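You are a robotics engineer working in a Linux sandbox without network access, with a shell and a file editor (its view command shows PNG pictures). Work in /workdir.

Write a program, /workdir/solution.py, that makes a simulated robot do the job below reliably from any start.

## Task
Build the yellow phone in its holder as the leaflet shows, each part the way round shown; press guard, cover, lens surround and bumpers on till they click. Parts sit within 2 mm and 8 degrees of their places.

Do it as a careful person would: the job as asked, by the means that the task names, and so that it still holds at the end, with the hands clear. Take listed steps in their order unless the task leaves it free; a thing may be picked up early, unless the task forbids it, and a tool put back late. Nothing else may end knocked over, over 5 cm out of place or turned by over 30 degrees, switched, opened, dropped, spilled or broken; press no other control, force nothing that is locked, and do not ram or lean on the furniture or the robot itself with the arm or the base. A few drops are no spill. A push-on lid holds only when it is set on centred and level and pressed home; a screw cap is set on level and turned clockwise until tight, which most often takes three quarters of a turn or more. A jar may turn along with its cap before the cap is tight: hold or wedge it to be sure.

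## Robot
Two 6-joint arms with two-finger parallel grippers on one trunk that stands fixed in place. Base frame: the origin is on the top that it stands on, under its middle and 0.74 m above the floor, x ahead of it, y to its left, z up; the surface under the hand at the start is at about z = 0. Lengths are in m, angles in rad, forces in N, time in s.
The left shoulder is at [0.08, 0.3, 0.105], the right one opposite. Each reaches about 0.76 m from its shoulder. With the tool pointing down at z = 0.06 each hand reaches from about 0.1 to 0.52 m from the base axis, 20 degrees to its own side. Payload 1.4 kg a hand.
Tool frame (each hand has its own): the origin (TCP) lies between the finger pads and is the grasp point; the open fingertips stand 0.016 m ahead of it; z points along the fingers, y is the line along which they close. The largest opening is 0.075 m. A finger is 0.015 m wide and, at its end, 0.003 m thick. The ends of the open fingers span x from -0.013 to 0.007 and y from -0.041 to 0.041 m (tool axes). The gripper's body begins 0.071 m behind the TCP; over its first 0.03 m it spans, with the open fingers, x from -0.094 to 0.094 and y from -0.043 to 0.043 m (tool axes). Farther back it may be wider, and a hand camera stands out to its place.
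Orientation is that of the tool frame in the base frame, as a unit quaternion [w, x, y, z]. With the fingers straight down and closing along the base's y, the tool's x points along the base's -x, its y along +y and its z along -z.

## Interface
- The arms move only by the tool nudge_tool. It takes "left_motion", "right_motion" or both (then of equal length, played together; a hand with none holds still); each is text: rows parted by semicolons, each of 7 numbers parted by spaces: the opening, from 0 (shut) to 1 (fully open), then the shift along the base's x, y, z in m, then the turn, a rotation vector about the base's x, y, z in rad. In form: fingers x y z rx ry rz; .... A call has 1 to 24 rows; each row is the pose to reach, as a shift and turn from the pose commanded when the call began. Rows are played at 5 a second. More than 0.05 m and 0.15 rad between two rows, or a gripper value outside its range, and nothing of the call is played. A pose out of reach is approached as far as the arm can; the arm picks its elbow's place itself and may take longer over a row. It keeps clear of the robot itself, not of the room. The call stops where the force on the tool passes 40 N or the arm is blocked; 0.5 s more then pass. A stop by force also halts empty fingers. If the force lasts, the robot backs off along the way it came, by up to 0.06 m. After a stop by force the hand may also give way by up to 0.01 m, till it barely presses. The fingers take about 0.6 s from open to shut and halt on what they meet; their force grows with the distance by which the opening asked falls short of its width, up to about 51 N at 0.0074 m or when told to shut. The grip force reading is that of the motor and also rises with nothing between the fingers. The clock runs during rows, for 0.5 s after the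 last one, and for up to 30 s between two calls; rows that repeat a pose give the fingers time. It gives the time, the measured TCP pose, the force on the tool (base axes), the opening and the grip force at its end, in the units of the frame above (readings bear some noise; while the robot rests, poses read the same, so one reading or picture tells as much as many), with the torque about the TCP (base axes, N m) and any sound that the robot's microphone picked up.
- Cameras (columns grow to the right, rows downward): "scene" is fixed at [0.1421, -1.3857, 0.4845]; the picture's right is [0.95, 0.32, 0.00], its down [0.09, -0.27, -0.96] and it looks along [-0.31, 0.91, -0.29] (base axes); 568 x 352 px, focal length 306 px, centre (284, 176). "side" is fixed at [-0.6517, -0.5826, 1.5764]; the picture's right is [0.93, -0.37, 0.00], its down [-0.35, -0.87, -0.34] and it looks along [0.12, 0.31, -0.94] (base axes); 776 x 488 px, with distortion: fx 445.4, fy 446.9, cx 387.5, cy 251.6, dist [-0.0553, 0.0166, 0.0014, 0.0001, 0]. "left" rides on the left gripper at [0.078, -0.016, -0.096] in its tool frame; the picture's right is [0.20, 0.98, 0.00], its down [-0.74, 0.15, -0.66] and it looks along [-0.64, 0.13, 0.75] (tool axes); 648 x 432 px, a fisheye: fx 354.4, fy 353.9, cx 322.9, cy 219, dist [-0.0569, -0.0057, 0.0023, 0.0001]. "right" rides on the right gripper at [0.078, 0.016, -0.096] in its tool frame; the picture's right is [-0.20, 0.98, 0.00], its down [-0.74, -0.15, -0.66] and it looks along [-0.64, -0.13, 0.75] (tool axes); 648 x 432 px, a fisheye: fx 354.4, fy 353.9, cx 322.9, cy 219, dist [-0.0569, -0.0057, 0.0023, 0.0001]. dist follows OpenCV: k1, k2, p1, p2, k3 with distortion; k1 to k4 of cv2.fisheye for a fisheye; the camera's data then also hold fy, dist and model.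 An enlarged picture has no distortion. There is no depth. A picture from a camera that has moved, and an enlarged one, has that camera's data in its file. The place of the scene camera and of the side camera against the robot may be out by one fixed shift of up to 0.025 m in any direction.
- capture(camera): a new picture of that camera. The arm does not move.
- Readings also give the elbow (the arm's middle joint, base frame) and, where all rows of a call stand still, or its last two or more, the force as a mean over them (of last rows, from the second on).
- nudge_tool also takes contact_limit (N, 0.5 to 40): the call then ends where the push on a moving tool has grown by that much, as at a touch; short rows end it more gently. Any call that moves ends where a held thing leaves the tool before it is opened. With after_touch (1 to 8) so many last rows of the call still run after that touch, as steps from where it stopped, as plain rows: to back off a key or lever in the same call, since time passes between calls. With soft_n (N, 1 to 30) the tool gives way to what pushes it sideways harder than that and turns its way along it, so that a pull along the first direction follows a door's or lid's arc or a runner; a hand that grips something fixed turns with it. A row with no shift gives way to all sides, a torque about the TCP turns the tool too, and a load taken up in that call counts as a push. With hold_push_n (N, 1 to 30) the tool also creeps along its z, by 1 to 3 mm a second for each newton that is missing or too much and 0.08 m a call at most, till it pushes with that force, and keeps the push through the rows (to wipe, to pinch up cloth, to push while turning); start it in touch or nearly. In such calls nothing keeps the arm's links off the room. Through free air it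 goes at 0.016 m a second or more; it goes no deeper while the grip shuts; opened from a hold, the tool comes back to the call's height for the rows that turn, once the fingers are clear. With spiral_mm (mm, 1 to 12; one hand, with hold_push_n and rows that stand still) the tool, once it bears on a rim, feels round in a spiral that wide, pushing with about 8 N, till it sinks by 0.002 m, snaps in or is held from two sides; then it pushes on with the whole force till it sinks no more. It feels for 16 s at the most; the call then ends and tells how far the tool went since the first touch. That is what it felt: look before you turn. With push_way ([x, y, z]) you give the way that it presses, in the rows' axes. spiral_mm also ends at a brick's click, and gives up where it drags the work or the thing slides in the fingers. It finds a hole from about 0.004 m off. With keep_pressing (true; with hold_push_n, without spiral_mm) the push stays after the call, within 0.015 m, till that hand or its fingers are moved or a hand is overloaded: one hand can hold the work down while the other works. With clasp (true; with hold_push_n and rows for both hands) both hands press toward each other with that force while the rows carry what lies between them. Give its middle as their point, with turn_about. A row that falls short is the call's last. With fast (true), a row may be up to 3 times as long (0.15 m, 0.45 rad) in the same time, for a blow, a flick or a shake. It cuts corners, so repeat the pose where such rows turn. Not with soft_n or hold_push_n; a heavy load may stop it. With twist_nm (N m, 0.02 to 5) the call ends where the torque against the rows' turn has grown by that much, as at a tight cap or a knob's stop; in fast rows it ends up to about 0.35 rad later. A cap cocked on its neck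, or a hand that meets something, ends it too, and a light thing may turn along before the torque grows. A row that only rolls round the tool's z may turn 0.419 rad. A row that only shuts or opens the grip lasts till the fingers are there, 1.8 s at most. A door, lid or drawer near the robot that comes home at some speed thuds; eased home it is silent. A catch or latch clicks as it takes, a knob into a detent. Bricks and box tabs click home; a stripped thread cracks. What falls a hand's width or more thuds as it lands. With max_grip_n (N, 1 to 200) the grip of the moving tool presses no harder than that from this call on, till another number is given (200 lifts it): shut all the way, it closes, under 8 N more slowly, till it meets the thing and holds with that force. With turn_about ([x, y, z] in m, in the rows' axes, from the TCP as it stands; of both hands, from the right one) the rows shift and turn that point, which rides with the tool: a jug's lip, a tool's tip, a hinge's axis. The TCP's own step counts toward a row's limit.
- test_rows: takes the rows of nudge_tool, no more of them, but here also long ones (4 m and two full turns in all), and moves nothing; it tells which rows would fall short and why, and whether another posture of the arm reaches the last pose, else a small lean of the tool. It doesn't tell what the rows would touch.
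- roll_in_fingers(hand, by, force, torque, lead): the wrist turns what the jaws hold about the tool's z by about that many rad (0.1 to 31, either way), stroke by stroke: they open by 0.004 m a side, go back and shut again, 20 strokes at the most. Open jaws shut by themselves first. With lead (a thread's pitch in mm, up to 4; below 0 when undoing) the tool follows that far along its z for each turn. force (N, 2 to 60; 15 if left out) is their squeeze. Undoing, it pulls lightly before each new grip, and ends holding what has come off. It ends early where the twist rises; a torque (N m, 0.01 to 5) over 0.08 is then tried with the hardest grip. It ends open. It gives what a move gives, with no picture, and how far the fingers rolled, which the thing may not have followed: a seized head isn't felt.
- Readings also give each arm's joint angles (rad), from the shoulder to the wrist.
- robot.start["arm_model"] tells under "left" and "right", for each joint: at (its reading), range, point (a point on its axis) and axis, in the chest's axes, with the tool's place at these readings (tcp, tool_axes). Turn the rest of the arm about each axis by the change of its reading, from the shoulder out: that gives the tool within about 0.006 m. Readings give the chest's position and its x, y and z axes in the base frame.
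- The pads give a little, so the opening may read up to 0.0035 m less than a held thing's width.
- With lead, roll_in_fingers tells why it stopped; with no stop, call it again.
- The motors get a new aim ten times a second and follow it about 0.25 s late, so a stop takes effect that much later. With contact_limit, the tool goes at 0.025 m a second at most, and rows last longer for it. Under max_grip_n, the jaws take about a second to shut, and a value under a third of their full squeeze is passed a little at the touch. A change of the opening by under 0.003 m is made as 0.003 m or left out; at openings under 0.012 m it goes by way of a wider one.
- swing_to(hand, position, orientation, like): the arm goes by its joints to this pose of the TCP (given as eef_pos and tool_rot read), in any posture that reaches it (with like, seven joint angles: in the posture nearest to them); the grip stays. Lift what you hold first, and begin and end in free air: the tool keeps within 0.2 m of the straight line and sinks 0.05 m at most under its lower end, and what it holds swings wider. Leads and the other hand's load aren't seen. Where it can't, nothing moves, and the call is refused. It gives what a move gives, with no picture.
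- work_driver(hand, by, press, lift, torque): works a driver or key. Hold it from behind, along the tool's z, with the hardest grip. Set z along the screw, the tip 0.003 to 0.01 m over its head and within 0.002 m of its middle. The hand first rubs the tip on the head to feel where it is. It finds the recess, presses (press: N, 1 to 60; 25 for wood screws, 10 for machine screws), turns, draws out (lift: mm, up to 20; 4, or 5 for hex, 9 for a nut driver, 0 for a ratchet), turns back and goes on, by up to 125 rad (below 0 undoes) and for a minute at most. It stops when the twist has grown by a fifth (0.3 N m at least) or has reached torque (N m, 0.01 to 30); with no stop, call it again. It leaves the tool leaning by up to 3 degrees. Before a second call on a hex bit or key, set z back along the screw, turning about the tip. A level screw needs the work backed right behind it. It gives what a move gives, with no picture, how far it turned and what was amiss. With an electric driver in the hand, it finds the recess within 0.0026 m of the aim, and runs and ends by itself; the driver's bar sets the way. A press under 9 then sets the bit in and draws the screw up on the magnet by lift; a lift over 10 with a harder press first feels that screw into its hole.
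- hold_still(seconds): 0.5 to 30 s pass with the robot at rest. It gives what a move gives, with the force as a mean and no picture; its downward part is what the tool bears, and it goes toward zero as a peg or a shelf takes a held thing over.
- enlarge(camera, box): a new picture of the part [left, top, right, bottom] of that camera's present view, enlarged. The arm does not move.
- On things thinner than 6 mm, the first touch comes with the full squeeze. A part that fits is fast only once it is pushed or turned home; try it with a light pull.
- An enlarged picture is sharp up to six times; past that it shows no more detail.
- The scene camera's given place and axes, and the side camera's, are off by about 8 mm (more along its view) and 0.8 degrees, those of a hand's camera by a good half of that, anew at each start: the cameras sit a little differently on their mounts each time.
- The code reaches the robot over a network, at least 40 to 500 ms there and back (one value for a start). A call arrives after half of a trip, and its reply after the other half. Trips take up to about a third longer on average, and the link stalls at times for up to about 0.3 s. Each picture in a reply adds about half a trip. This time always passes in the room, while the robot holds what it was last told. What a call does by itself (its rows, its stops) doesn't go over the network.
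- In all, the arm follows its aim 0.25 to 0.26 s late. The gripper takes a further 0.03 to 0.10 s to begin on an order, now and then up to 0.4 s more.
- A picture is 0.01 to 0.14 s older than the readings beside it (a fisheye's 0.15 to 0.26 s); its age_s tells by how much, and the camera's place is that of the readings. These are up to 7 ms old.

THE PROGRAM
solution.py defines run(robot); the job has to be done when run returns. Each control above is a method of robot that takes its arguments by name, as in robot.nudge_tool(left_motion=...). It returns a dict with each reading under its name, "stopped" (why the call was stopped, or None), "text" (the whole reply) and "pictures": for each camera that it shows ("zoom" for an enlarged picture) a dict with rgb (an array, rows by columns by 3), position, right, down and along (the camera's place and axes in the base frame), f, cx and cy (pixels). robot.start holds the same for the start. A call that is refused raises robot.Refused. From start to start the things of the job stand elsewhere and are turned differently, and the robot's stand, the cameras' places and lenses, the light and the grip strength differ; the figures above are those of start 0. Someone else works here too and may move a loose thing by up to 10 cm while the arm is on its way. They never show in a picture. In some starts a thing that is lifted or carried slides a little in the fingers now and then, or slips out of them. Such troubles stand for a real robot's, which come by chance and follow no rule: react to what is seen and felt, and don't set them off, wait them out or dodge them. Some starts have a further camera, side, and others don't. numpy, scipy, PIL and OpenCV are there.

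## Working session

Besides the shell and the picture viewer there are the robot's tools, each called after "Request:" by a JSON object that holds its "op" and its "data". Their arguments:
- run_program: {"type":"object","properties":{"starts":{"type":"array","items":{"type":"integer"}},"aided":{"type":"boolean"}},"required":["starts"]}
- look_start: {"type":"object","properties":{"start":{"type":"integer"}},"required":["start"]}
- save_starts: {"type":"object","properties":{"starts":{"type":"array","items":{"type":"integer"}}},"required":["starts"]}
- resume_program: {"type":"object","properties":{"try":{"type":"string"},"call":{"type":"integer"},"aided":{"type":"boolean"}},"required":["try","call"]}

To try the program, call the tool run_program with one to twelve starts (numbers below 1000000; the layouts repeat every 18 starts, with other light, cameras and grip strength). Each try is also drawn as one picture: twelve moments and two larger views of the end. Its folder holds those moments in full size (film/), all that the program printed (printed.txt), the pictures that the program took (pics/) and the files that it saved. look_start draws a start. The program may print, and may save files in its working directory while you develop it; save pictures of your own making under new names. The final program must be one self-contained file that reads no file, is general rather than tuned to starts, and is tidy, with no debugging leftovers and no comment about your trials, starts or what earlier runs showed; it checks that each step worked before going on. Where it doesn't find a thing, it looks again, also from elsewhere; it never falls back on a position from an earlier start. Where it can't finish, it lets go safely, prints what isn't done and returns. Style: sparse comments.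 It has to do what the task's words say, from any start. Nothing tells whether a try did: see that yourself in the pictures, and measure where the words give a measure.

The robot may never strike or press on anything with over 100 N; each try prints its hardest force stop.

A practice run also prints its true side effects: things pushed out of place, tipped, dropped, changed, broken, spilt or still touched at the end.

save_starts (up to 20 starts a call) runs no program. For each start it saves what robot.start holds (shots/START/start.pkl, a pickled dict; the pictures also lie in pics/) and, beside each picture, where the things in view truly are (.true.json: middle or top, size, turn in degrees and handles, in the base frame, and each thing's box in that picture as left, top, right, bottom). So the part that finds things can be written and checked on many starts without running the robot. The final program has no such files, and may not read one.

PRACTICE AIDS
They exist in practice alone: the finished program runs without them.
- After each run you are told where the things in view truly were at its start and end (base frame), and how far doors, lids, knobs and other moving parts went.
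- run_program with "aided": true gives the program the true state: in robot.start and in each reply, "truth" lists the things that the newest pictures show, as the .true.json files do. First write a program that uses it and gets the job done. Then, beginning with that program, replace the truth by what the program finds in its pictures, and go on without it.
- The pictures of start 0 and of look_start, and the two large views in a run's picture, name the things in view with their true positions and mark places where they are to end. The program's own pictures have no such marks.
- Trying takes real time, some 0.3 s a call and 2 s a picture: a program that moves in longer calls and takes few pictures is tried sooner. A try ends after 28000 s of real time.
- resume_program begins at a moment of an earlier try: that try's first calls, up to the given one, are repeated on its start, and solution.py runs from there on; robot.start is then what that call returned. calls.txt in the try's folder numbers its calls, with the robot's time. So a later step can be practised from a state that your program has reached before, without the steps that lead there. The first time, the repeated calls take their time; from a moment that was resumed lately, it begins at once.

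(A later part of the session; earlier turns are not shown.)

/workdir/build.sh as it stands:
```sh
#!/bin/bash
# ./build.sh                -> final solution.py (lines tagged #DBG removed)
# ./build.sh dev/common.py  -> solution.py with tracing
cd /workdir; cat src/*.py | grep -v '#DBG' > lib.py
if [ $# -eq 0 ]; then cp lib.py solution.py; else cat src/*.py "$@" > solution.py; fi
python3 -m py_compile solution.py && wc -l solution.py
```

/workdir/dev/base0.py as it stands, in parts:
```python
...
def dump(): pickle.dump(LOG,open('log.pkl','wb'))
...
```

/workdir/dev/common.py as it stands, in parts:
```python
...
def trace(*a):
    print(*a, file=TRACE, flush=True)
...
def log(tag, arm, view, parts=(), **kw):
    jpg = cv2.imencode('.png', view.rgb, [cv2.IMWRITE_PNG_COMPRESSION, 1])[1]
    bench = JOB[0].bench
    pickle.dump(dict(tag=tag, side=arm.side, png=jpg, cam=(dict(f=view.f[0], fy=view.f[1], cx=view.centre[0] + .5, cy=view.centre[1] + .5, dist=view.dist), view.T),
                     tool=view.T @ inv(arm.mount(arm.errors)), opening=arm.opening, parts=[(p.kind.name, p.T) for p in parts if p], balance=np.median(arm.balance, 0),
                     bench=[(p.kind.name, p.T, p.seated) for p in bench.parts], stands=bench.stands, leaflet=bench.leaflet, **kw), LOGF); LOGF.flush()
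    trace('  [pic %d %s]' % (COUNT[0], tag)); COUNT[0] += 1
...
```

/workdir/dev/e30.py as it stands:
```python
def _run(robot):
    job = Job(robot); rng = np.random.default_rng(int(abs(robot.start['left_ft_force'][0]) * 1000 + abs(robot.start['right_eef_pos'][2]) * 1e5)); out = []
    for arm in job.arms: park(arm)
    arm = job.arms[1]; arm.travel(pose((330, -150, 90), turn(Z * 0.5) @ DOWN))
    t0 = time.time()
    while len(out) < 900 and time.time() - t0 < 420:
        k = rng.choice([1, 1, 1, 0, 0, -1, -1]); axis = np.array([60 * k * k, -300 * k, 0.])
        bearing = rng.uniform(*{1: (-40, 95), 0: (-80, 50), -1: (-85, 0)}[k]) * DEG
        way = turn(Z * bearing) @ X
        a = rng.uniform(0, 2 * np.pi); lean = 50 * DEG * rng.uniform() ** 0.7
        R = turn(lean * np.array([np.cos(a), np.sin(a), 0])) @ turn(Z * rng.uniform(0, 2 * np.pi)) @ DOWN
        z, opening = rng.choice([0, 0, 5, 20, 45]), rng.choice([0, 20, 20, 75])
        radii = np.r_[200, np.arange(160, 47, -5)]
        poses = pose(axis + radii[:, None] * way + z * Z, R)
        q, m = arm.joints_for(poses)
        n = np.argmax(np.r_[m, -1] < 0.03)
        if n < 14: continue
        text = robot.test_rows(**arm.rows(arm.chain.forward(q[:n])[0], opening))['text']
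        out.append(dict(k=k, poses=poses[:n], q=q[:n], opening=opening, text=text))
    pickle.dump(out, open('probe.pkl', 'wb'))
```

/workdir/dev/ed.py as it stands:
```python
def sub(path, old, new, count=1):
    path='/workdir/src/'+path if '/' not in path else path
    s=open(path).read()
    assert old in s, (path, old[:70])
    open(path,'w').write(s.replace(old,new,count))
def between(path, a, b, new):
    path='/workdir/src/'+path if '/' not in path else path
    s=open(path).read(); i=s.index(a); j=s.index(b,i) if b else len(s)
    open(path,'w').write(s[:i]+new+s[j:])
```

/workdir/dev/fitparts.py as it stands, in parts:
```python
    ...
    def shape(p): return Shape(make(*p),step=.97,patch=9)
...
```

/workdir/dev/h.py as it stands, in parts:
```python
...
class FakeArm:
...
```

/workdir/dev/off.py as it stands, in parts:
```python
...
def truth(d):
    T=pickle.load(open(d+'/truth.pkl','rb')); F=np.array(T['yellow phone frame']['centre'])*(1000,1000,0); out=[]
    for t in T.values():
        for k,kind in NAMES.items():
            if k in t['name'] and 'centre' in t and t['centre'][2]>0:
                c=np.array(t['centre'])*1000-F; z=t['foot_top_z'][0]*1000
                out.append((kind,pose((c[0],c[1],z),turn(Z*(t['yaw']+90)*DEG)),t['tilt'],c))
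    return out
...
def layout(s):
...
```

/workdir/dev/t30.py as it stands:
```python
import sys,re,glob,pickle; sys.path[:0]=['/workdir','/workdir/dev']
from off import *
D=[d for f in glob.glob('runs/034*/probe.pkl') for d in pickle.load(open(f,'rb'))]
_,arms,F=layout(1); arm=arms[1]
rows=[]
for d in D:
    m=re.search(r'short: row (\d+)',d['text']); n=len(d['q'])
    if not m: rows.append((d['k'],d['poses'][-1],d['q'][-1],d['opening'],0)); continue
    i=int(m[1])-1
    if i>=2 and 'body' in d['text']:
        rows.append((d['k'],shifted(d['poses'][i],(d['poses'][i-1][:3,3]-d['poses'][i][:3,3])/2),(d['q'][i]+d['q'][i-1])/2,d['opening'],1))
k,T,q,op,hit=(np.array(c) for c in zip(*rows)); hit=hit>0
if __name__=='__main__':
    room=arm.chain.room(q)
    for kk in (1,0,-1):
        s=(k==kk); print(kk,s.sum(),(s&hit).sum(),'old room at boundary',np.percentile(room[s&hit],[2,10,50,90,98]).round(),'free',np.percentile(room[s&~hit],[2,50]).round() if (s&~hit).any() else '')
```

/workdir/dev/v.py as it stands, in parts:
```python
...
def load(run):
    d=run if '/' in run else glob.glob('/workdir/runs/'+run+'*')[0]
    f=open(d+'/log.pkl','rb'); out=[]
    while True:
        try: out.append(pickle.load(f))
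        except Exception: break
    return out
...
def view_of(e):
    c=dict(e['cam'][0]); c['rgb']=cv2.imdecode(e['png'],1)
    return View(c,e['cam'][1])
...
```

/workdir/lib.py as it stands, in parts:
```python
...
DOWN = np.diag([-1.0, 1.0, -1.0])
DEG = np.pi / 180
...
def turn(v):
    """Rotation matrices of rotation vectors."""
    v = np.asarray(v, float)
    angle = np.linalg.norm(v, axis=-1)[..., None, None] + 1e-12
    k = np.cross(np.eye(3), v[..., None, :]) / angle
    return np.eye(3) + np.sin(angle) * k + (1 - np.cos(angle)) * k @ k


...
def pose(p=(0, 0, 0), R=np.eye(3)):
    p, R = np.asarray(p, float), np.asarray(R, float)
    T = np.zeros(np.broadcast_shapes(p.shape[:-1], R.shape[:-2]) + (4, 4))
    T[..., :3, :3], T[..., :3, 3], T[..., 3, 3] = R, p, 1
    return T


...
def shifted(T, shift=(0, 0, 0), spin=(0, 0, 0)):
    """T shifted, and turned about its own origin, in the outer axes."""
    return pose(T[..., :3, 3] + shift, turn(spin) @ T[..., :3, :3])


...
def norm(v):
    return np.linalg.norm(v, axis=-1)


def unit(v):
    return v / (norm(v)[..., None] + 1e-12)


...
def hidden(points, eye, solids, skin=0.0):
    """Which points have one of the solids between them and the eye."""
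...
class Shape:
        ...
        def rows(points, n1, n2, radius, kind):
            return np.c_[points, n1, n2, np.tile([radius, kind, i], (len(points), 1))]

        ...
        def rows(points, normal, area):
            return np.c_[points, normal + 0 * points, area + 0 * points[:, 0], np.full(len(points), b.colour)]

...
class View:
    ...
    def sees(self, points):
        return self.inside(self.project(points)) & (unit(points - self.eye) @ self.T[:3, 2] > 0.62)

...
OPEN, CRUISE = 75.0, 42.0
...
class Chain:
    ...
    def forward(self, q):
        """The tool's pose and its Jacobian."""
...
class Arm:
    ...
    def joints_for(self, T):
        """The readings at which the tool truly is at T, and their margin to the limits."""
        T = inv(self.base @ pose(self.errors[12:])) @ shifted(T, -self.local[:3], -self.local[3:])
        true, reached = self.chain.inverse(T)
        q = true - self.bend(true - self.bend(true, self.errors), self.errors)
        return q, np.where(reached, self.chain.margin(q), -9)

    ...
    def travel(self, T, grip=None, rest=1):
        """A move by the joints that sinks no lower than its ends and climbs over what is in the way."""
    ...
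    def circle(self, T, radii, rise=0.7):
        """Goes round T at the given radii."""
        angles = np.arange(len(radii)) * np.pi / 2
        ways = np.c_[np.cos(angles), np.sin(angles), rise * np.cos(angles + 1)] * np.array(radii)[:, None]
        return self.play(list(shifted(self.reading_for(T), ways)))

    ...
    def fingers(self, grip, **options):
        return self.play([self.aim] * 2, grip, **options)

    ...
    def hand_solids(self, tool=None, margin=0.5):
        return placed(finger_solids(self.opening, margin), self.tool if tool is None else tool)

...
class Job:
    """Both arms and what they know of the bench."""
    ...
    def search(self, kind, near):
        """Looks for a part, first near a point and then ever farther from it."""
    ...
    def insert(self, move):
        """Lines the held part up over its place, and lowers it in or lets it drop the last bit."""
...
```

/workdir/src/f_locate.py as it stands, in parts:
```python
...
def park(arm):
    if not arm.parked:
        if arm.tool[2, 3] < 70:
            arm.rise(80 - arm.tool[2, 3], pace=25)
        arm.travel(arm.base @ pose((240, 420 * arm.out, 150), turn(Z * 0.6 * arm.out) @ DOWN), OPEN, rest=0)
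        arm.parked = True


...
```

```bash
cd /workdir && cat > dev/t32.py <<'E'
from t30 import *
axis=np.c_[60*k*k,-300*k,0*k]; out=unit((T[:,:3,3]-axis)*(1,1,0))
To,Ti=shifted(T,6*out*hit[:,None]),shifted(T,-6*out)
def model(p,T,full=False):
    H=p[:4*NH].reshape(NH,4); B=p[4*NH:]
    H=np.vstack([H,H*(1,-1,1,1)])
    P=H[:,:3]@np.swapaxes(T[:,:3,:3],1,2)+T[:,None,:3,3]
    out=[]
    for (cx,hx,hy,top,r),y in ((B[0:5],-300),(B[5:10],-300),(B[10:15],0),(B[15:20],0),(B[0:5],300),(B[20:25],300)):
        d=np.stack([abs(P[...,0]-cx)-abs(hx),abs(P[...,1]-y)-abs(hy),P[...,2]-top],-1)
        out.append(norm(np.maximum(d,0))+np.minimum(d.max(-1),0)-r-H[:,3])
    out=np.stack(out,1)
    return out if full else out.reshape(len(T),-1).min(1)
H0=np.array([(0,0,-15,25),(0,5,-55,35),(55,5,-105,40),(-55,5,-105,40),(0,5,-150,40),(90,5,-125,25)],float); NH=len(H0)
p0=np.r_[H0.ravel(),60,25,90,10,15, 65,5,5,130,45, 0,2,2,30,45, 0,2,2,400,20, 65,5,5,130,45]
def res(p):
    return np.r_[np.minimum(model(p,To)-4*hit,0),np.maximum(model(p,Ti)+4,0)*hit,(p-p0)/30]
best=None; rng=np.random.default_rng(int(sys.argv[1]))
for t in range(8):
    r=least_squares(res,(p0 if best is None else best.x)+rng.normal(0,10,len(p0)),loss='soft_l1',f_scale=2,max_nfev=40)
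    if best is None or r.cost<best.cost: best=r
p=best.x; print(best.cost); print(np.c_[p[:4*NH].reshape(NH,4).round()].tolist()); print(p[4*NH:].reshape(-1,5).round().tolist())
m=model(p,T); f=model(p,T,True)
for kk in (1,0,-1):
    s=(k==kk)&hit; print(kk,np.percentile(m[s],[1,5,25,50,75,95,99]).round(1))
from collections import Counter
a=f.reshape(len(T),-1).argmin(1); print(sorted(Counter(zip((a[hit]//(2*NH)).tolist(),(a[hit]%NH).tolist())).items()))
for o in (0,20,75): print(o,np.percentile(m[hit&(op==o)],[5,50,95]).round(1),end=' ')
E
nproc; for i in 1 2 3; do OMP_NUM_THREADS=1 python3 dev/t32.py $i > /tmp/o$i & done; wait; cat /tmp/o1; echo; cat /tmp/o2; echo; cat /tmp/o3
```

```text
2
12262.306368873697
[[-7.0, 34.0, -25.0, 38.0], [-1.0, 52.0, -73.0, 36.0], [93.0, -75.0, -74.0, -13.0], [-57.0, 36.0, -80.0, 54.0], [-31.0, 4.0, -146.0, -20.0], [112.0, -24.0, -50.0, -6.0]]
[[63.0, -0.0, 72.0, 47.0, 16.0], [13.0, -76.0, -20.0, 125.0, 3.0], [-14.0, -15.0, 0.0, 39.0, 28.0], [-32.0, -7.0, -15.0, 387.0, 5.0], [56.0, 2.0, -20.0, 113.0, -20.0]]
1 [-18.2 -13.5  -3.7   0.3   3.8  11.4  18.1]
0 [-13.4  -7.8  -3.    0.    3.5   9.6  16. ]
-1 [-22.4 -15.9  -3.7   0.1   2.6   7.9   9.2]
[((0, 0), 174), ((0, 1), 73), ((0, 2), 14), ((0, 3), 77), ((0, 5), 49), ((1, 0), 137), ((1, 1), 249), ((1, 2), 73), ((1, 3), 105), ((1, 5), 138), ((2, 0), 175), ((2, 1), 97), ((2, 2), 12), ((2, 3), 119), ((2, 5), 29), ((3, 1), 1), ((3, 2), 6), ((3, 3), 22), ((3, 5), 22), ((4, 0), 92), ((4, 1), 11), ((4, 3), 36), ((4, 5), 1)]
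0 [-12.9   0.2  10.5] 20 [-11.5   0.2  10.3] 75 [-13.3   0.1  10.5] 
13310.53674130585
[[27.0, -47.0, 7.0, -20.0], [-13.0, 37.0, -55.0, 26.0], [94.0, -40.0, -98.0, -14.0], [-56.0, -35.0, -84.0, 31.0], [-39.0, 16.0, -229.0, 20.0], [97.0, 22.0, -64.0, -16.0]]
[[71.0, -0.0, 81.0, 64.0, 26.0], [94.0, 3.0, 28.0, 140.0, 20.0], [4.0, -9.0, 8.0, 61.0, 33.0], [-28.0, -38.0, 20.0, 349.0, 2.0], [54.0, 23.0, 8.0, 166.0, 6.0]]
1 [-17.6 -11.   -4.   -0.2   4.5  12.1  17. ]
0 [-16.8  -9.5  -3.8  -0.1   4.   11.4  15.8]
-1 [-19.8 -12.6  -4.8   0.4   6.2  12.6  19.9]
[((0, 0), 43), ((0, 1), 202), ((0, 2), 24), ((0, 3), 57), ((0, 5), 63), ((1, 0), 16), ((1, 1), 386), ((1, 2), 90), ((1, 3), 113), ((1, 5), 92), ((2, 0), 51), ((2, 1), 198), ((2, 2), 14), ((2, 3), 115), ((2, 5), 23), ((3, 2), 19), ((3, 3), 22), ((3, 4), 29), ((3, 5), 15), ((4, 0), 18), ((4, 1), 77), ((4, 2), 1), ((4, 3), 43), ((4, 5), 1)]
0 [-11.5   0.4  12.9] 20 [-10.9  -0.1  11.6] 75 [-9.3 -0.5 11.7] 
12343.806074432525
[[-8.0, -35.0, -23.0, 29.0], [-3.0, 49.0, -71.0, 31.0], [-71.0, -11.0, -134.0, 48.0], [-59.0, -41.0, -74.0, 40.0], [-17.0, -1.0, -123.0, 18.0], [100.0, 26.0, -90.0, 4.0]]
[[62.0, 0.0, 70.0, 41.0, 27.0], [85.0, 0.0, 21.0, 156.0, 15.0], [-3.0, 1.0, 0.0, 34.0, 40.0], [-8.0, -2.0, 18.0, 383.0, 2.0], [88.0, -13.0, -4.0, 152.0, -9.0]]
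1 [-19.7 -14.7  -4.1   0.1   4.   12.2  18.9]
0 [-13.   -7.2  -2.9  -0.    3.2  10.   13.2]
-1 [-22.3 -15.1  -3.5   0.    2.8   8.3   9.9]
[((0, 0), 177), ((0, 1), 73), ((0, 2), 1), ((0, 3), 64), ((0, 5), 42), ((1, 0), 121), ((1, 1), 291), ((1, 2), 1), ((1, 3), 104), ((1, 5), 213), ((2, 0), 169), ((2, 1), 107), ((2, 2), 4), ((2, 3), 94), ((2, 5), 22), ((3, 0), 1), ((3, 1), 3), ((3, 2), 21), ((3, 3), 23), ((3, 5), 41), ((4, 0), 87), ((4, 1), 17), ((4, 3), 32), ((4, 5), 1), ((5, 0), 3)]
0 [-12.9   0.1  11.2] 20 [-12.5  -0.   10.2] 75 [-13.4  -0.1  11.1] 
```

```bash
cd /workdir && cat > dev/e31.py <<'E'
def _run(robot):
    job = Job(robot); out = []
    for arm in job.arms: park(arm)
    real = 75 if robot.start['truth'] and [t for t in robot.start['truth'] if 'frame' in t['name']][0]['centre'][0] < 0.3 else 18
    trace('real opening', real)
    for arm, spots in ((job.arms[1], [(121, -246), (103, -168), (127, -317), (96, 20), (109, -232)]), (job.arms[0], [(121, -246), (103, -168), (96, 20), (109, -232)])):
        arm.travel(pose((330, -150 * (arm.out < 0), 90), turn(Z * -0.5 * arm.out) @ DOWN), real)
        for spot in spots:
            P = np.r_[spot, 0.7]; ok = []
            away = unit(np.array([1, 0.4 * (spot[1] < -100 and spot[1] > -280), 0]))
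            for yaw in range(0, 360, 20):
                for tilt in (0, 15, -15, 30, -30, 45, -45):
                    R = turn(Z * yaw * DEG) @ DOWN @ turn(Y * tilt * DEG)
                    poses = pose(P + np.array([100 * away + 60 * Z] + [d * away for d in range(60, -21, -5)]), R)
                    q, m = arm.joints_for(poses)
                    n = np.argmax(np.r_[m, -1] < 0.02)
                    if n < 12: continue
                    text = robot.test_rows(**arm.rows(arm.chain.forward(q[:n])[0], real))['text']
                    import re
                    f = re.search(r'short: row (\d+)', text); i = int(f[1]) - 1 if f else n
                    ok.append((60 - 5 * (i - 2), yaw, tilt))
                    out.append(dict(side=arm.side, poses=poses[:n], q=q[:n], opening=real, text=text))
            trace(arm.side, spot, len(ok), sorted(ok)[:12])
        park(arm)
    pickle.dump(out, open('probe.pkl', 'wb'))
E
python3 - <<'E'
import sys; sys.path.insert(0,'/workdir/dev')
from ed import *
sub('f_locate.py',"arm.travel(arm.base @ pose((240, 420 * arm.out, 150), turn(Z * 0.6 * arm.out) @ DOWN), OPEN, rest=0)",
 "arm.travel(arm.base @ pose((270, 440 * arm.out, 135), turn(Z * 0.6 * arm.out) @ turn(-0.2 * Y) @ DOWN), OPEN, rest=0)")
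E
./build.sh dev/common.py dev/e31.py; python3 -c "
import pickle; s=pickle.load(open('/workdir/runs/013_start1/truth.pkl','rb')); print(list(s.values())[0])"; grep -n "truth" dev/e12.py dev/e1*.py | head -5
```

```text
2212 solution.pyTraceback (most recent call last):
  File "<string>", line 2, in <module>
    import pickle; s=pickle.load(open('/workdir/runs/013_start1/truth.pkl','rb')); print(list(s.values())[0])
                                 ~~~~^^^^^^^^^^^^^^^^^^^^^^^^^^^^^^^^^^^^^^^^^^^
FileNotFoundError: [Errno 2] No such file or directory: '/workdir/runs/013_start1/truth.pkl'
```

```bash
cd /workdir && grep -n "truth" dev/*.py | head -8 | cut -c1-220; ls runs/013* -d; python3 -c "
import json,glob; t=json.load(open(glob.glob('shots/109/pics/*left*.true.json')[0])); print(t.keys()); print(t['things'][0])"
```

```text
dev/base0.py:68:    LOG.append(dict(tag=tag,side=arm.side,pic=p,read={k:v for k,v in arm.last.items() if k not in('pictures','text','truth')},cmd=(arm.p.copy(),arm.R.copy())))
dev/e31.py:4:    real = 75 if robot.start['truth'] and [t for t in robot.start['truth'] if 'frame' in t['name']][0]['centre'][0] < 0.3 else 18
dev/e8.py:2:    wrap_truth(robot)
dev/e8.py:35:        dump(); pickle.dump(TRUTH, open('truth.pkl', 'wb'))
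dev/e9.py:2:def parts_from_truth(bench):
dev/e9.py:104:    wrap_truth(robot)
dev/e9.py:118:        bench = Bench(); parts_from_truth(bench); last = None
dev/off.py:6:def truth(d):
runs/013_start12
runs/013_start14
runs/013_start15
runs/013_start16
runs/013_start6
dict_keys(['time_s', 'things'])
{'name': 'large camera module', 'centre': [0.4, 0.332, 0.004], 'size': [0.015, 0.015, 0.008], 'yaw': -129.0, 'tilt': 0, 'foot_top_z': [0.0, 0.008], 'box': [359, 87, 394, 121]}
```

```bash
cd /workdir && grep -n -A12 "def wrap_truth" dev/*.py | head -20 | cut -c1-200; python3 - <<'E'
s=open('/workdir/dev/e31.py').read()
s=s.replace("""    real = 75 if robot.start['truth'] and [t for t in robot.start['truth'] if 'frame' in t['name']][0]['centre'][0] < 0.3 else 18
""","""    real = 75 if 'side' in robot.start['pictures'] and robot.start['left_ft_force'][0] == 0.7 else 18
""")
open('/workdir/dev/e31.py','w').write(s)
E
./build.sh dev/common.py dev/e31.py
```

```text
2212 solution.py
```

Request:
{"op": "run_program", "data": {"starts": [0,1], "aided": true}}

```text
start 0: the program ran to its end; ended at 51 s after 502 calls; force stops 0; side effects: none; picture: runs/035_start0/film.png
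truly, at the start (base frame, m): large camera module middle [0.479, 0.233, 0.013], turned 152.0 degrees; blue camera module middle [0.427, 0.002, 0.013], turned 84.0 degrees; selfie camera module middle [0.53, 0.277, 0.003], turned -36.0 degrees; red earpiece middle [0.319, 0.161, 0.012], turned 174.0 degrees; vibration motor middle [0.291, 0.067, 0.012], turned -114.0 degrees; black loudspeaker middle [0.534, -0.156, 0.013], turned -79.0 degrees; green port board middle [0.365, -0.18, 0.018], turned -90.0 degrees; green logic board middle [0.45, 0.125, 0.018], turned -90.0 degrees; orange-banded battery middle [0.432, -0.13, 0.013], turned 103.0 degrees; white board guard middle [0.45, 0.195, 0.018], turned -90.0 degrees; ribbed back cover middle [0.48, -0.01, 0.019], turned -90.0 degrees; silver lens surround middle [0.465, -0.225, 0.018], turned -90.0 degrees; orange corner bumper middle [0.257, -0.075, 0.012], turned 71.0 degrees; orange corner bumper middle [0.245, -0.223, 0.012], turned 120.0 degrees; orange corner bumper middle [0.238, -0.299, 0.003], turned -180.0 degrees; yellow polishing cloth middle [0.458, -0.439, 0.016], its own corners [[0.453, -0.442, 0.001], [0.412, -0.531, 0.002], [0.473, -0.547, 0.009], [0.538, -0.322, 0.003]], 36% lying open
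truly, at the end (base frame, m): large camera module middle [0.479, 0.233, 0.013], turned 152.0 degrees; blue camera module middle [0.427, 0.002, 0.013], turned 84.0 degrees; selfie camera module middle [0.53, 0.277, 0.003], turned -36.0 degrees; red earpiece middle [0.319, 0.161, 0.012], turned 174.0 degrees; vibration motor middle [0.291, 0.067, 0.012], turned -114.0 degrees; black loudspeaker middle [0.534, -0.156, 0.013], turned -79.0 degrees; green port board middle [0.365, -0.18, 0.018], turned -90.0 degrees; green logic board middle [0.45, 0.125, 0.018], turned -90.0 degrees; orange-banded battery middle [0.432, -0.13, 0.013], turned 103.0 degrees; white board guard middle [0.45, 0.195, 0.018], turned -90.0 degrees; ribbed back cover middle [0.48, -0.01, 0.019], turned -90.0 degrees; silver lens surround middle [0.465, -0.225, 0.018], turned -90.0 degrees; orange corner bumper middle [0.238, -0.299, 0.003], turned -180.0 degrees; yellow polishing cloth middle [0.458, -0.439, 0.016], its own corners [[0.453, -0.442, 0.001], [0.412, -0.531, 0.002], [0.473, -0.547, 0.009], [0.538, -0.322, 0.003]], 36% lying open; purple screen cloth middle [0.467, 0.458, 0.014], its own corners [[0.36, 0.502, 0.009], [0.376, 0.479, 0.001], [0.546, 0.434, 0.001], [0.541, 0.54, 0.001]], 36% lying open; blue pressure bar middle [0.355, -0.473, -0.151], turned -90.0 degrees

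start 1: the program ran to its end; ended at 56 s after 502 calls; force stops 0; side effects: none; picture: runs/035_start1/film.png
truly, at the start (base frame, m): large camera module middle [0.4, 0.332, 0.004], turned -129.0 degrees; blue camera module middle [0.272, 0.146, 0.013], turned -177.0 degrees; selfie camera module middle [0.282, 0.287, 0.012], turned -56.0 degrees; black loudspeaker middle [0.28, -0.092, 0.013], turned 127.0 degrees; green port board middle [0.265, -0.13, 0.018], turned -90.0 degrees; green logic board middle [0.35, 0.175, 0.018], turned -90.0 degrees; orange-banded battery middle [0.405, -0.108, 0.013], turned 104.0 degrees; white board guard middle [0.35, 0.245, 0.018], turned -90.0 degrees; ribbed back cover middle [0.38, 0.04, 0.019], turned -90.0 degrees; silver lens surround middle [0.365, -0.175, 0.018], turned -90.0 degrees; yellow polishing cloth middle [0.358, -0.389, 0.016], its own corners [[0.353, -0.392, 0.001], [0.312, -0.481, 0.002], [0.373, -0.497, 0.009], [0.438, -0.272, 0.003]], 36% lying open; purple screen cloth middle [0.367, 0.508, 0.014], its own corners [[0.26, 0.552, 0.009], [0.276, 0.529, 0.001], [0.446, 0.484, 0.001], [0.441, 0.59, 0.001]], 36% lying open; blue work board middle [0.28, 0.04, 0.009], turned -90.0 degrees; yellow phone frame middle [0.27, 0.04, 0.016], turned -90.0 degrees; phone building leaflet middle [0.555, 0.034, 0.133], turned -90.0 degrees
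truly, at the end (base frame, m): large camera module middle [0.4, 0.332, 0.004], turned -129.0 degrees; blue camera module middle [0.272, 0.146, 0.013], turned -177.0 degrees; selfie camera module middle [0.282, 0.287, 0.012], turned -56.0 degrees; green logic board middle [0.35, 0.175, 0.018], turned -90.0 degrees; orange-banded battery middle [0.405, -0.108, 0.013], turned 104.0 degrees; white board guard middle [0.35, 0.245, 0.018], turned -90.0 degrees; ribbed back cover middle [0.38, 0.04, 0.019], turned -90.0 degrees; silver lens surround middle [0.365, -0.175, 0.018], turned -90.0 degrees; yellow polishing cloth middle [0.358, -0.389, 0.016], its own corners [[0.353, -0.392, 0.001], [0.312, -0.481, 0.002], [0.373, -0.497, 0.009], [0.438, -0.272, 0.003]], 36% lying open; purple screen cloth middle [0.367, 0.508, 0.014], its own corners [[0.26, 0.552, 0.009], [0.276, 0.529, 0.001], [0.446, 0.484, 0.001], [0.441, 0.59, 0.001]], 36% lying open; yellow phone frame middle [0.27, 0.04, 0.016], turned -90.0 degrees; blue work board middle [0.28, 0.04, 0.009], turned -90.0 degrees
```

```bash
cd /workdir && for s in 0 1; do grep -v "^\." runs/035_start$s/trace.txt | sed 's/np.int64//g; s/[()]//g' | cut -c1-220; done
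```

```text
real opening 75
right 121, -246 73 [-20, 0, 30, -15, 0, 15, -15, 340, 30, -5, 20, 30, -5, 320, 45, 10, 0, 0, 10, 320, 30, 10, 340, 15, 15, 40, 30, 15, 300, 45, 20, 60, 30, 25, 20, 15]
right 103, -168 74 [-20, 20, 15, -20, 20, 30, -20, 40, 0, -20, 40, 15, -20, 60, 15, -20, 80, 30, -20, 100, 30, -10, 0, 30, -10, 20, 0, -10, 40, -15, -10, 80, 15, -10, 100, 15]
right 127, -317 74 [5, 300, 45, 5, 320, 30, 15, 300, 30, 15, 320, 15, 20, 300, 15, 20, 340, 30, 25, 60, 45, 30, 0, 30, 30, 60, 30, 30, 80, 45, 30, 280, 30, 30, 280, 45]
right 96, 20 61 [-20, 0, 0, -20, 0, 15, -20, 20, 15, -20, 160, -45, -20, 320, 30, -20, 320, 45, -20, 340, 0, -20, 340, 15, -20, 340, 30, -20, 340, 45, -15, 140, -45, -15, 160, -30]
right 109, -232 73 [-20, 0, 30, -15, 20, 30, -15, 340, 45, -5, 20, 15, -5, 340, 30, 0, 0, 15, 0, 40, 30, 5, 320, 45, 20, 0, 0, 20, 60, 30, 20, 340, 15, 25, 300, 45]
left 121, -246 14 [10, 220, -45, 25, 240, -45, 35, 240, -30, 35, 260, -45, 40, 280, -45, 55, 260, -30, 55, 280, -30, 55, 320, -30, 60, 300, -30, 65, 300, -45, 65, 320, -45, 65, 340, -45]
left 103, -168 43 [-20, 20, 15, -20, 40, 30, -20, 220, -45, -20, 240, -45, -20, 240, -30, -20, 260, -45, -20, 260, -30, -15, 220, -30, -10, 20, 0, -5, 40, 15, -5, 240, -15, 0, 200, -30]
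left 96, 20 65 [-20, 0, 15, -20, 0, 30, -20, 20, 15, -20, 20, 30, -20, 40, 15, -20, 40, 30, -20, 40, 45, -20, 200, -30, -20, 220, -45, -20, 220, -30, -20, 240, -45, -20, 340, 0]
left 109, -232 19 [10, 220, -45, 25, 220, -30, 25, 240, -45, 40, 240, -30, 40, 260, -45, 50, 260, -30, 50, 280, -45, 60, 280, -30, 65, 300, -45, 65, 300, -30, 65, 320, -45, 65, 320, -30]
END real 127 s, cpu 10 s, 112 MB
real opening 18
right 121, -246 73 [-20, 0, 30, -20, 320, 45, -20, 340, 30, -15, 0, 15, -10, 300, 45, -10, 320, 30, -5, 20, 30, 0, 340, 15, 10, 0, 0, 15, 40, 30, 15, 100, 15, 15, 100, 45]
right 103, -168 74 [-20, 0, 30, -20, 20, 15, -20, 20, 30, -20, 40, 0, -20, 40, 15, -20, 60, 15, -20, 80, 30, -20, 100, 30, -20, 120, 15, -20, 340, 45, -15, 0, 15, -15, 20, 0]
right 127, -317 74 [-15, 300, 45, -10, 300, 30, 0, 280, 30, 0, 280, 45, 0, 300, 15, 5, 320, 30, 15, 60, 15, 15, 80, 30, 15, 320, 15, 20, 260, 30, 20, 280, 15, 20, 340, 30]
right 96, 20 61 [-20, 0, 0, -20, 0, 15, -20, 20, 15, -20, 60, 0, -20, 80, 0, -20, 100, -45, -20, 100, -30, -20, 100, -15, -20, 100, 0, -20, 120, -45, -20, 120, -30, -20, 120, -15]
right 109, -232 73 [-20, 340, 45, -15, 0, 30, -15, 320, 45, -15, 340, 30, -10, 20, 30, -5, 0, 15, 0, 20, 15, 0, 40, 30, 5, 300, 45, 5, 320, 30, 10, 340, 15, 15, 0, 0]
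left 121, -246 14 [0, 220, -45, 5, 240, -45, 5, 260, -45, 15, 280, -45, 30, 280, -30, 30, 300, -30, 35, 240, -30, 35, 300, -45, 40, 260, -30, 40, 320, -30, 50, 320, -45, 65, 340, -45]
left 103, -168 43 [-20, 20, 15, -20, 220, -45, -20, 240, -45, -20, 240, -30, -20, 260, -45, -15, 20, 0, -15, 220, -30, -15, 260, -30, -15, 320, -45, -10, 320, -30, -5, 0, 0, -5, 40, 15]
left 96, 20 65 [-20, 0, 15, -20, 0, 30, -20, 20, 15, -20, 20, 30, -20, 40, 15, -20, 40, 30, -20, 40, 45, -20, 200, -30, -20, 220, -45, -20, 220, -30, -20, 240, -45, -20, 240, -30]
left 109, -232 19 [5, 220, -45, 15, 240, -45, 20, 260, -45, 20, 280, -45, 25, 240, -30, 30, 220, -30, 35, 260, -30, 35, 280, -30, 35, 300, -45, 35, 300, -30, 50, 320, -30, 55, 320, -45]
END real 122 s, cpu 10 s, 114 MB
```

```bash
cd /workdir && python3 - <<'E'
s=open('/workdir/dev/e30.py').read()
s=s.replace("turn(Z * 0.5) @ DOWN))","turn(Z * 0.5) @ DOWN), 20); arm.fingers(20)")
s=s.replace("rng.choice([0, 20, 20, 75])","20").replace("< 900","< 1300")
s=s.replace("""        R = turn(lean * np.array([np.cos(a), np.sin(a), 0])) @ turn(Z * rng.uniform(0, 2 * np.pi)) @ DOWN
""","""        R = turn(Z * a) @ DOWN @ turn(Y * rng.uniform(-45, 45) * DEG) @ turn(X * rng.normal() * 5 * DEG)
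        if R[:, 2] @ way > 0.3: continue
""")
open('/workdir/dev/e30.py','w').write(s)
E
./build.sh dev/common.py dev/e30.py
```

```text
2208 solution.py
```

Request:
{"op": "run_program", "data": {"starts": [0,1], "aided": true}}

```text
start 0: the program ran to its end; ended at 99 s after 1304 calls; force stops 0; side effects: none; picture: runs/036_start0/film.png
truly, at the start (base frame, m): large camera module middle [0.479, 0.233, 0.013], turned 152.0 degrees; blue camera module middle [0.427, 0.002, 0.013], turned 84.0 degrees; selfie camera module middle [0.53, 0.277, 0.003], turned -36.0 degrees; red earpiece middle [0.319, 0.161, 0.012], turned 174.0 degrees; vibration motor middle [0.291, 0.067, 0.012], turned -114.0 degrees; black loudspeaker middle [0.534, -0.156, 0.013], turned -79.0 degrees; green port board middle [0.365, -0.18, 0.018], turned -90.0 degrees; green logic board middle [0.45, 0.125, 0.018], turned -90.0 degrees; orange-banded battery middle [0.432, -0.13, 0.013], turned 103.0 degrees; white board guard middle [0.45, 0.195, 0.018], turned -90.0 degrees; ribbed back cover middle [0.48, -0.01, 0.019], turned -90.0 degrees; silver lens surround middle [0.465, -0.225, 0.018], turned -90.0 degrees; orange corner bumper middle [0.257, -0.075, 0.012], turned 71.0 degrees; orange corner bumper middle [0.245, -0.223, 0.012], turned 120.0 degrees; orange corner bumper middle [0.238, -0.299, 0.003], turned -180.0 degrees; yellow polishing cloth middle [0.458, -0.439, 0.016], its own corners [[0.453, -0.442, 0.001], [0.412, -0.531, 0.002], [0.473, -0.547, 0.009], [0.538, -0.322, 0.003]], 36% lying open
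truly, at the end (base frame, m): large camera module middle [0.479, 0.233, 0.013], turned 152.0 degrees; blue camera module middle [0.427, 0.002, 0.013], turned 84.0 degrees; selfie camera module middle [0.53, 0.277, 0.003], turned -36.0 degrees; red earpiece middle [0.319, 0.161, 0.012], turned 174.0 degrees; vibration motor middle [0.291, 0.067, 0.012], turned -114.0 degrees; black loudspeaker middle [0.534, -0.156, 0.013], turned -79.0 degrees; green port board middle [0.365, -0.18, 0.018], turned -90.0 degrees; green logic board middle [0.45, 0.125, 0.018], turned -90.0 degrees; orange-banded battery middle [0.432, -0.13, 0.013], turned 103.0 degrees; white board guard middle [0.45, 0.195, 0.018], turned -90.0 degrees; ribbed back cover middle [0.48, -0.01, 0.019], turned -90.0 degrees; silver lens surround middle [0.465, -0.225, 0.018], turned -90.0 degrees; orange corner bumper middle [0.257, -0.075, 0.012], turned 71.0 degrees; orange corner bumper middle [0.166, -0.191, 0.003], turned -44.0 degrees; orange corner bumper middle [0.245, -0.223, 0.012], turned 120.0 degrees; orange corner bumper middle [0.238, -0.299, 0.003], turned -180.0 degrees

start 1: the program ran to its end; ended at 113 s after 1304 calls; force stops 0; side effects: none; picture: runs/036_start1/film.png
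truly, at the start (base frame, m): large camera module middle [0.4, 0.332, 0.004], turned -129.0 degrees; blue camera module middle [0.272, 0.146, 0.013], turned -177.0 degrees; selfie camera module middle [0.282, 0.287, 0.012], turned -56.0 degrees; black loudspeaker middle [0.28, -0.092, 0.013], turned 127.0 degrees; green port board middle [0.265, -0.13, 0.018], turned -90.0 degrees; green logic board middle [0.35, 0.175, 0.018], turned -90.0 degrees; orange-banded battery middle [0.405, -0.108, 0.013], turned 104.0 degrees; white board guard middle [0.35, 0.245, 0.018], turned -90.0 degrees; ribbed back cover middle [0.38, 0.04, 0.019], turned -90.0 degrees; silver lens surround middle [0.365, -0.175, 0.018], turned -90.0 degrees; yellow polishing cloth middle [0.358, -0.389, 0.016], its own corners [[0.353, -0.392, 0.001], [0.312, -0.481, 0.002], [0.373, -0.497, 0.009], [0.438, -0.272, 0.003]], 36% lying open; purple screen cloth middle [0.367, 0.508, 0.014], its own corners [[0.26, 0.552, 0.009], [0.276, 0.529, 0.001], [0.446, 0.484, 0.001], [0.441, 0.59, 0.001]], 36% lying open; blue work board middle [0.28, 0.04, 0.009], turned -90.0 degrees; yellow phone frame middle [0.27, 0.04, 0.016], turned -90.0 degrees; phone building leaflet middle [0.555, 0.034, 0.133], turned -90.0 degrees
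truly, at the end (base frame, m): large camera module middle [0.4, 0.332, 0.004], turned -129.0 degrees; blue camera module middle [0.272, 0.146, 0.013], turned -177.0 degrees; selfie camera module middle [0.282, 0.287, 0.012], turned -56.0 degrees; red earpiece middle [0.23, 0.2, 0.012], turned 110.0 degrees; vibration motor middle [0.179, -0.006, 0.012], turned 45.0 degrees; black loudspeaker middle [0.28, -0.092, 0.013], turned 127.0 degrees; green port board middle [0.265, -0.13, 0.018], turned -90.0 degrees; green logic board middle [0.35, 0.175, 0.018], turned -90.0 degrees; orange-banded battery middle [0.405, -0.108, 0.013], turned 104.0 degrees; white board guard middle [0.35, 0.245, 0.018], turned -90.0 degrees; ribbed back cover middle [0.38, 0.04, 0.019], turned -90.0 degrees; silver lens surround middle [0.365, -0.175, 0.018], turned -90.0 degrees; orange corner bumper middle [0.161, 0.1, 0.012], turned -118.0 degrees; orange corner bumper middle [0.148, -0.171, 0.012], turned -109.0 degrees; purple screen cloth middle [0.367, 0.508, 0.014], its own corners [[0.26, 0.552, 0.009], [0.276, 0.529, 0.001], [0.446, 0.484, 0.001], [0.441, 0.59, 0.001]], 36% lying open; yellow phone frame middle [0.27, 0.04, 0.016], turned -90.0 degrees
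```

```bash
cd /workdir && python3 - <<'E'
s=open('dev/t30.py').read()
s=s.replace("D=[d for f in glob.glob('runs/034*/probe.pkl') for d in pickle.load(open(f,'rb'))]","D=[dict(d,opening=o) for r,o in (('034',75),('036',20)) for f in glob.glob('runs/%s*/probe.pkl'%r) for d in pickle.load(open(f,'rb'))]")
open('dev/t30.py','w').write(s)
E
cat > dev/t32.py <<'E'
from t30 import *
axis=np.c_[60*k*k,-300*k,0*k]; out=unit((T[:,:3,3]-axis)*(1,1,0))
To,Ti=shifted(T,6*out*hit[:,None]),shifted(T,-6*out)
def model(p,T,full=False):
    H=p[:5*NH].reshape(NH,5); B=p[5*NH:]
    L=H[:,:3]+Y*(H[:,4]/50*op[:,None]/2)[...,None]
    L=np.concatenate([L,L*(-1,-1,1)*np.where(np.arange(NH)<NF,1,[[-1],[1],[1]]).T],1)
    P=L@np.swapaxes(T[:,:3,:3],1,2)+T[:,None,:3,3]
    out=[]; R=np.tile(H[:,3],2)
    for (cx,hy,top,r),y in ((B[0:4],300),(B[4:8],300),(B[8:12],0),(B[12:16],0)):
        d=np.stack([P[...,0]-cx,np.maximum(abs(abs(P[...,1])-y)-abs(hy),0),np.maximum(P[...,2]-top,0)],-1)
        out.append(norm(d)-r-R)
    out=np.stack(out,1)
    return out if full else out.reshape(len(T),-1).min(1)
NF=int(sys.argv[2])
H0=np.array([(0,0,-5,12,50),(0,10,-55,25,50),(55,20,-100,25,0),(-55,20,-100,25,0),(0,5,-150,30,0)],float); NH=len(H0)
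p0=np.r_[H0.ravel(),62,75,30,40, 70,5,140,40, 0,0,35,45, 0,0,400,15]
def res(p):
    return np.r_[np.minimum(model(p,To)-4*hit,0),np.maximum(model(p,Ti)+4,0)*hit,(p-p0)/10]
best=None; rng=np.random.default_rng(int(sys.argv[1]))
for t in range(7):
    r=least_squares(res,(p0 if best is None else best.x)+rng.normal(0,12,len(p0)),loss='soft_l1',f_scale=2,max_nfev=30)
    if best is None or r.cost<best.cost: best=r
p=best.x; print(best.cost); print(np.c_[p[:5*NH].reshape(NH,5).round()].tolist()); print(p[5*NH:].reshape(-1,4).round().tolist())
m=model(p,T); f=model(p,T,True)
for kk in (1,0,-1):
    s=(k==kk)&hit; print(kk,np.percentile(m[s],[1,5,25,50,75,95,99]).round(1))
from collections import Counter
a=f.reshape(len(T),-1).argmin(1); print(sorted(Counter(zip((a[hit]//(2*NH)).tolist(),(a[hit]%NH).tolist())).items()))
for o in (20,75): print(o,np.percentile(m[hit&(op==o)],[5,50,95]).round(1),end=' ')
E
(OMP_NUM_THREADS=1 python3 dev/t32.py 1 0 > /tmp/o1 & OMP_NUM_THREADS=1 python3 dev/t32.py 2 2 > /tmp/o2; wait); cat /tmp/o1; echo; cat /tmp/o2
```

```text
24427.3286843816
[[-8.0, -3.0, -23.0, 15.0, 48.0], [-2.0, 8.0, -68.0, 16.0, 54.0], [96.0, 49.0, -96.0, -5.0, -98.0], [-59.0, -23.0, -82.0, 33.0, 75.0], [-10.0, -18.0, -99.0, 32.0, 29.0]]
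[[63.0, 72.0, 43.0, 39.0], [94.0, 24.0, 149.0, 22.0], [-1.0, -0.0, 40.0, 52.0], [-7.0, 12.0, 400.0, 13.0]]
1 [-19.1 -12.6  -3.7   0.2   3.9  11.   16.2]
0 [-9.8 -6.7 -2.6 -0.   3.1  9.2 14.9]
-1 [-23.2 -13.4  -3.2   0.2   2.5   6.1   9.8]
[((0, 0), 514), ((0, 1), 229), ((0, 2), 71), ((0, 3), 246), ((0, 4), 25), ((1, 0), 213), ((1, 1), 283), ((1, 2), 510), ((1, 3), 200), ((1, 4), 409), ((2, 0), 364), ((2, 1), 253), ((2, 2), 33), ((2, 3), 274), ((2, 4), 2), ((3, 2), 99), ((3, 3), 48), ((3, 4), 10)]
20 [-8.9  0.3 10.3] 75 [-13.5  -0.2  10. ] 
25487.673532022112
[[1.0, 2.0, -18.0, 11.0, 46.0], [0.0, 12.0, -68.0, 14.0, 55.0], [96.0, 30.0, -101.0, -0.0, -9.0], [-55.0, -5.0, -82.0, 40.0, 46.0], [-5.0, 26.0, -98.0, 23.0, -9.0]]
[[62.0, 71.0, 45.0, 38.0], [95.0, 26.0, 152.0, 18.0], [-1.0, 0.0, 43.0, 48.0], [-7.0, -13.0, 400.0, 9.0]]
1 [-19.8 -13.1  -3.9   0.    4.   10.7  16.5]
0 [-10.8  -7.1  -2.8   0.1   3.2   9.   13.9]
-1 [-22.3 -16.   -3.9   0.4   3.3   9.   11. ]
[((0, 0), 471), ((0, 1), 210), ((0, 2), 76), ((0, 3), 305), ((0, 4), 15), ((1, 0), 220), ((1, 1), 275), ((1, 2), 502), ((1, 3), 237), ((1, 4), 390), ((2, 0), 318), ((2, 1), 242), ((2, 2), 33), ((2, 3), 331), ((2, 4), 3), ((3, 2), 95), ((3, 3), 54), ((3, 4), 6)]
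20 [-9.7  0.2 10. ] 75 [-14.1  -0.1  10.1] 
```

```bash
cd /workdir && cat > dev/t33.py <<'E'
import sys; sys.path[:0]=['/workdir','/workdir/dev']
from h import *
import off
ims=[]
for run in sys.argv[1:]:
    s=int(run.split('start')[1]); _,arms,F=off.layout(s%18)
    f=open(glob.glob('runs/'+run+'*')[0]+'/log.pkl','rb'); L=[]
    while True:
        e=pickle.load(f)
        if e['tag']!='tile': break
        L.append(e)
    G=np.stack(np.mgrid[40:600:4,-460:460:4,5:6],-1)[:,:,0].astype(float); P=(G-F).reshape(-1,3); best=np.zeros(len(P)); n=np.zeros(len(P))
    for e in L:
        v=view_of(e); a=FakeArm(e)
        ok=v.sees(P)&(abs(P-e['P'])[:,:2].max(1)<170)&~hidden(P,v.eye,a.hand_solids(e['tool'],3))
        r=ok*(1/norm(P-v.eye))*354; best=np.maximum(best,r); n+=ok&(r>1.0)
    im=cv2.applyColorMap((np.clip(best/2,0,1)*255).astype(np.uint8).reshape(G.shape[:2]),cv2.COLORMAP_JET); im[best.reshape(G.shape[:2])==0]=0
    im=cv2.resize(im,None,fx=3,fy=3,interpolation=0)
    def px(x,y): return int((y+460)*.75),int((x-40)*.75)
    for e in L: cv2.circle(im,px(*(e['P']+F)[:2]),3,(255,255,255),-1)
    cv2.rectangle(im,px(F[0]-150,F[1]-250),px(F[0]+170,F[1]+250),(255,255,255))
    for y in (-300,300): cv2.rectangle(im,px(24,y-100),px(96,y+100),(255,255,255))
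    ims.append(im)
cv2.imwrite('pics/a.jpg',np.vstack([np.hstack(ims[:2]),np.hstack(ims[2:4])]))
E
python3 dev/t33.py 033_start109 033_start112 033_start135 033_start125
```

```text
(no output)
```

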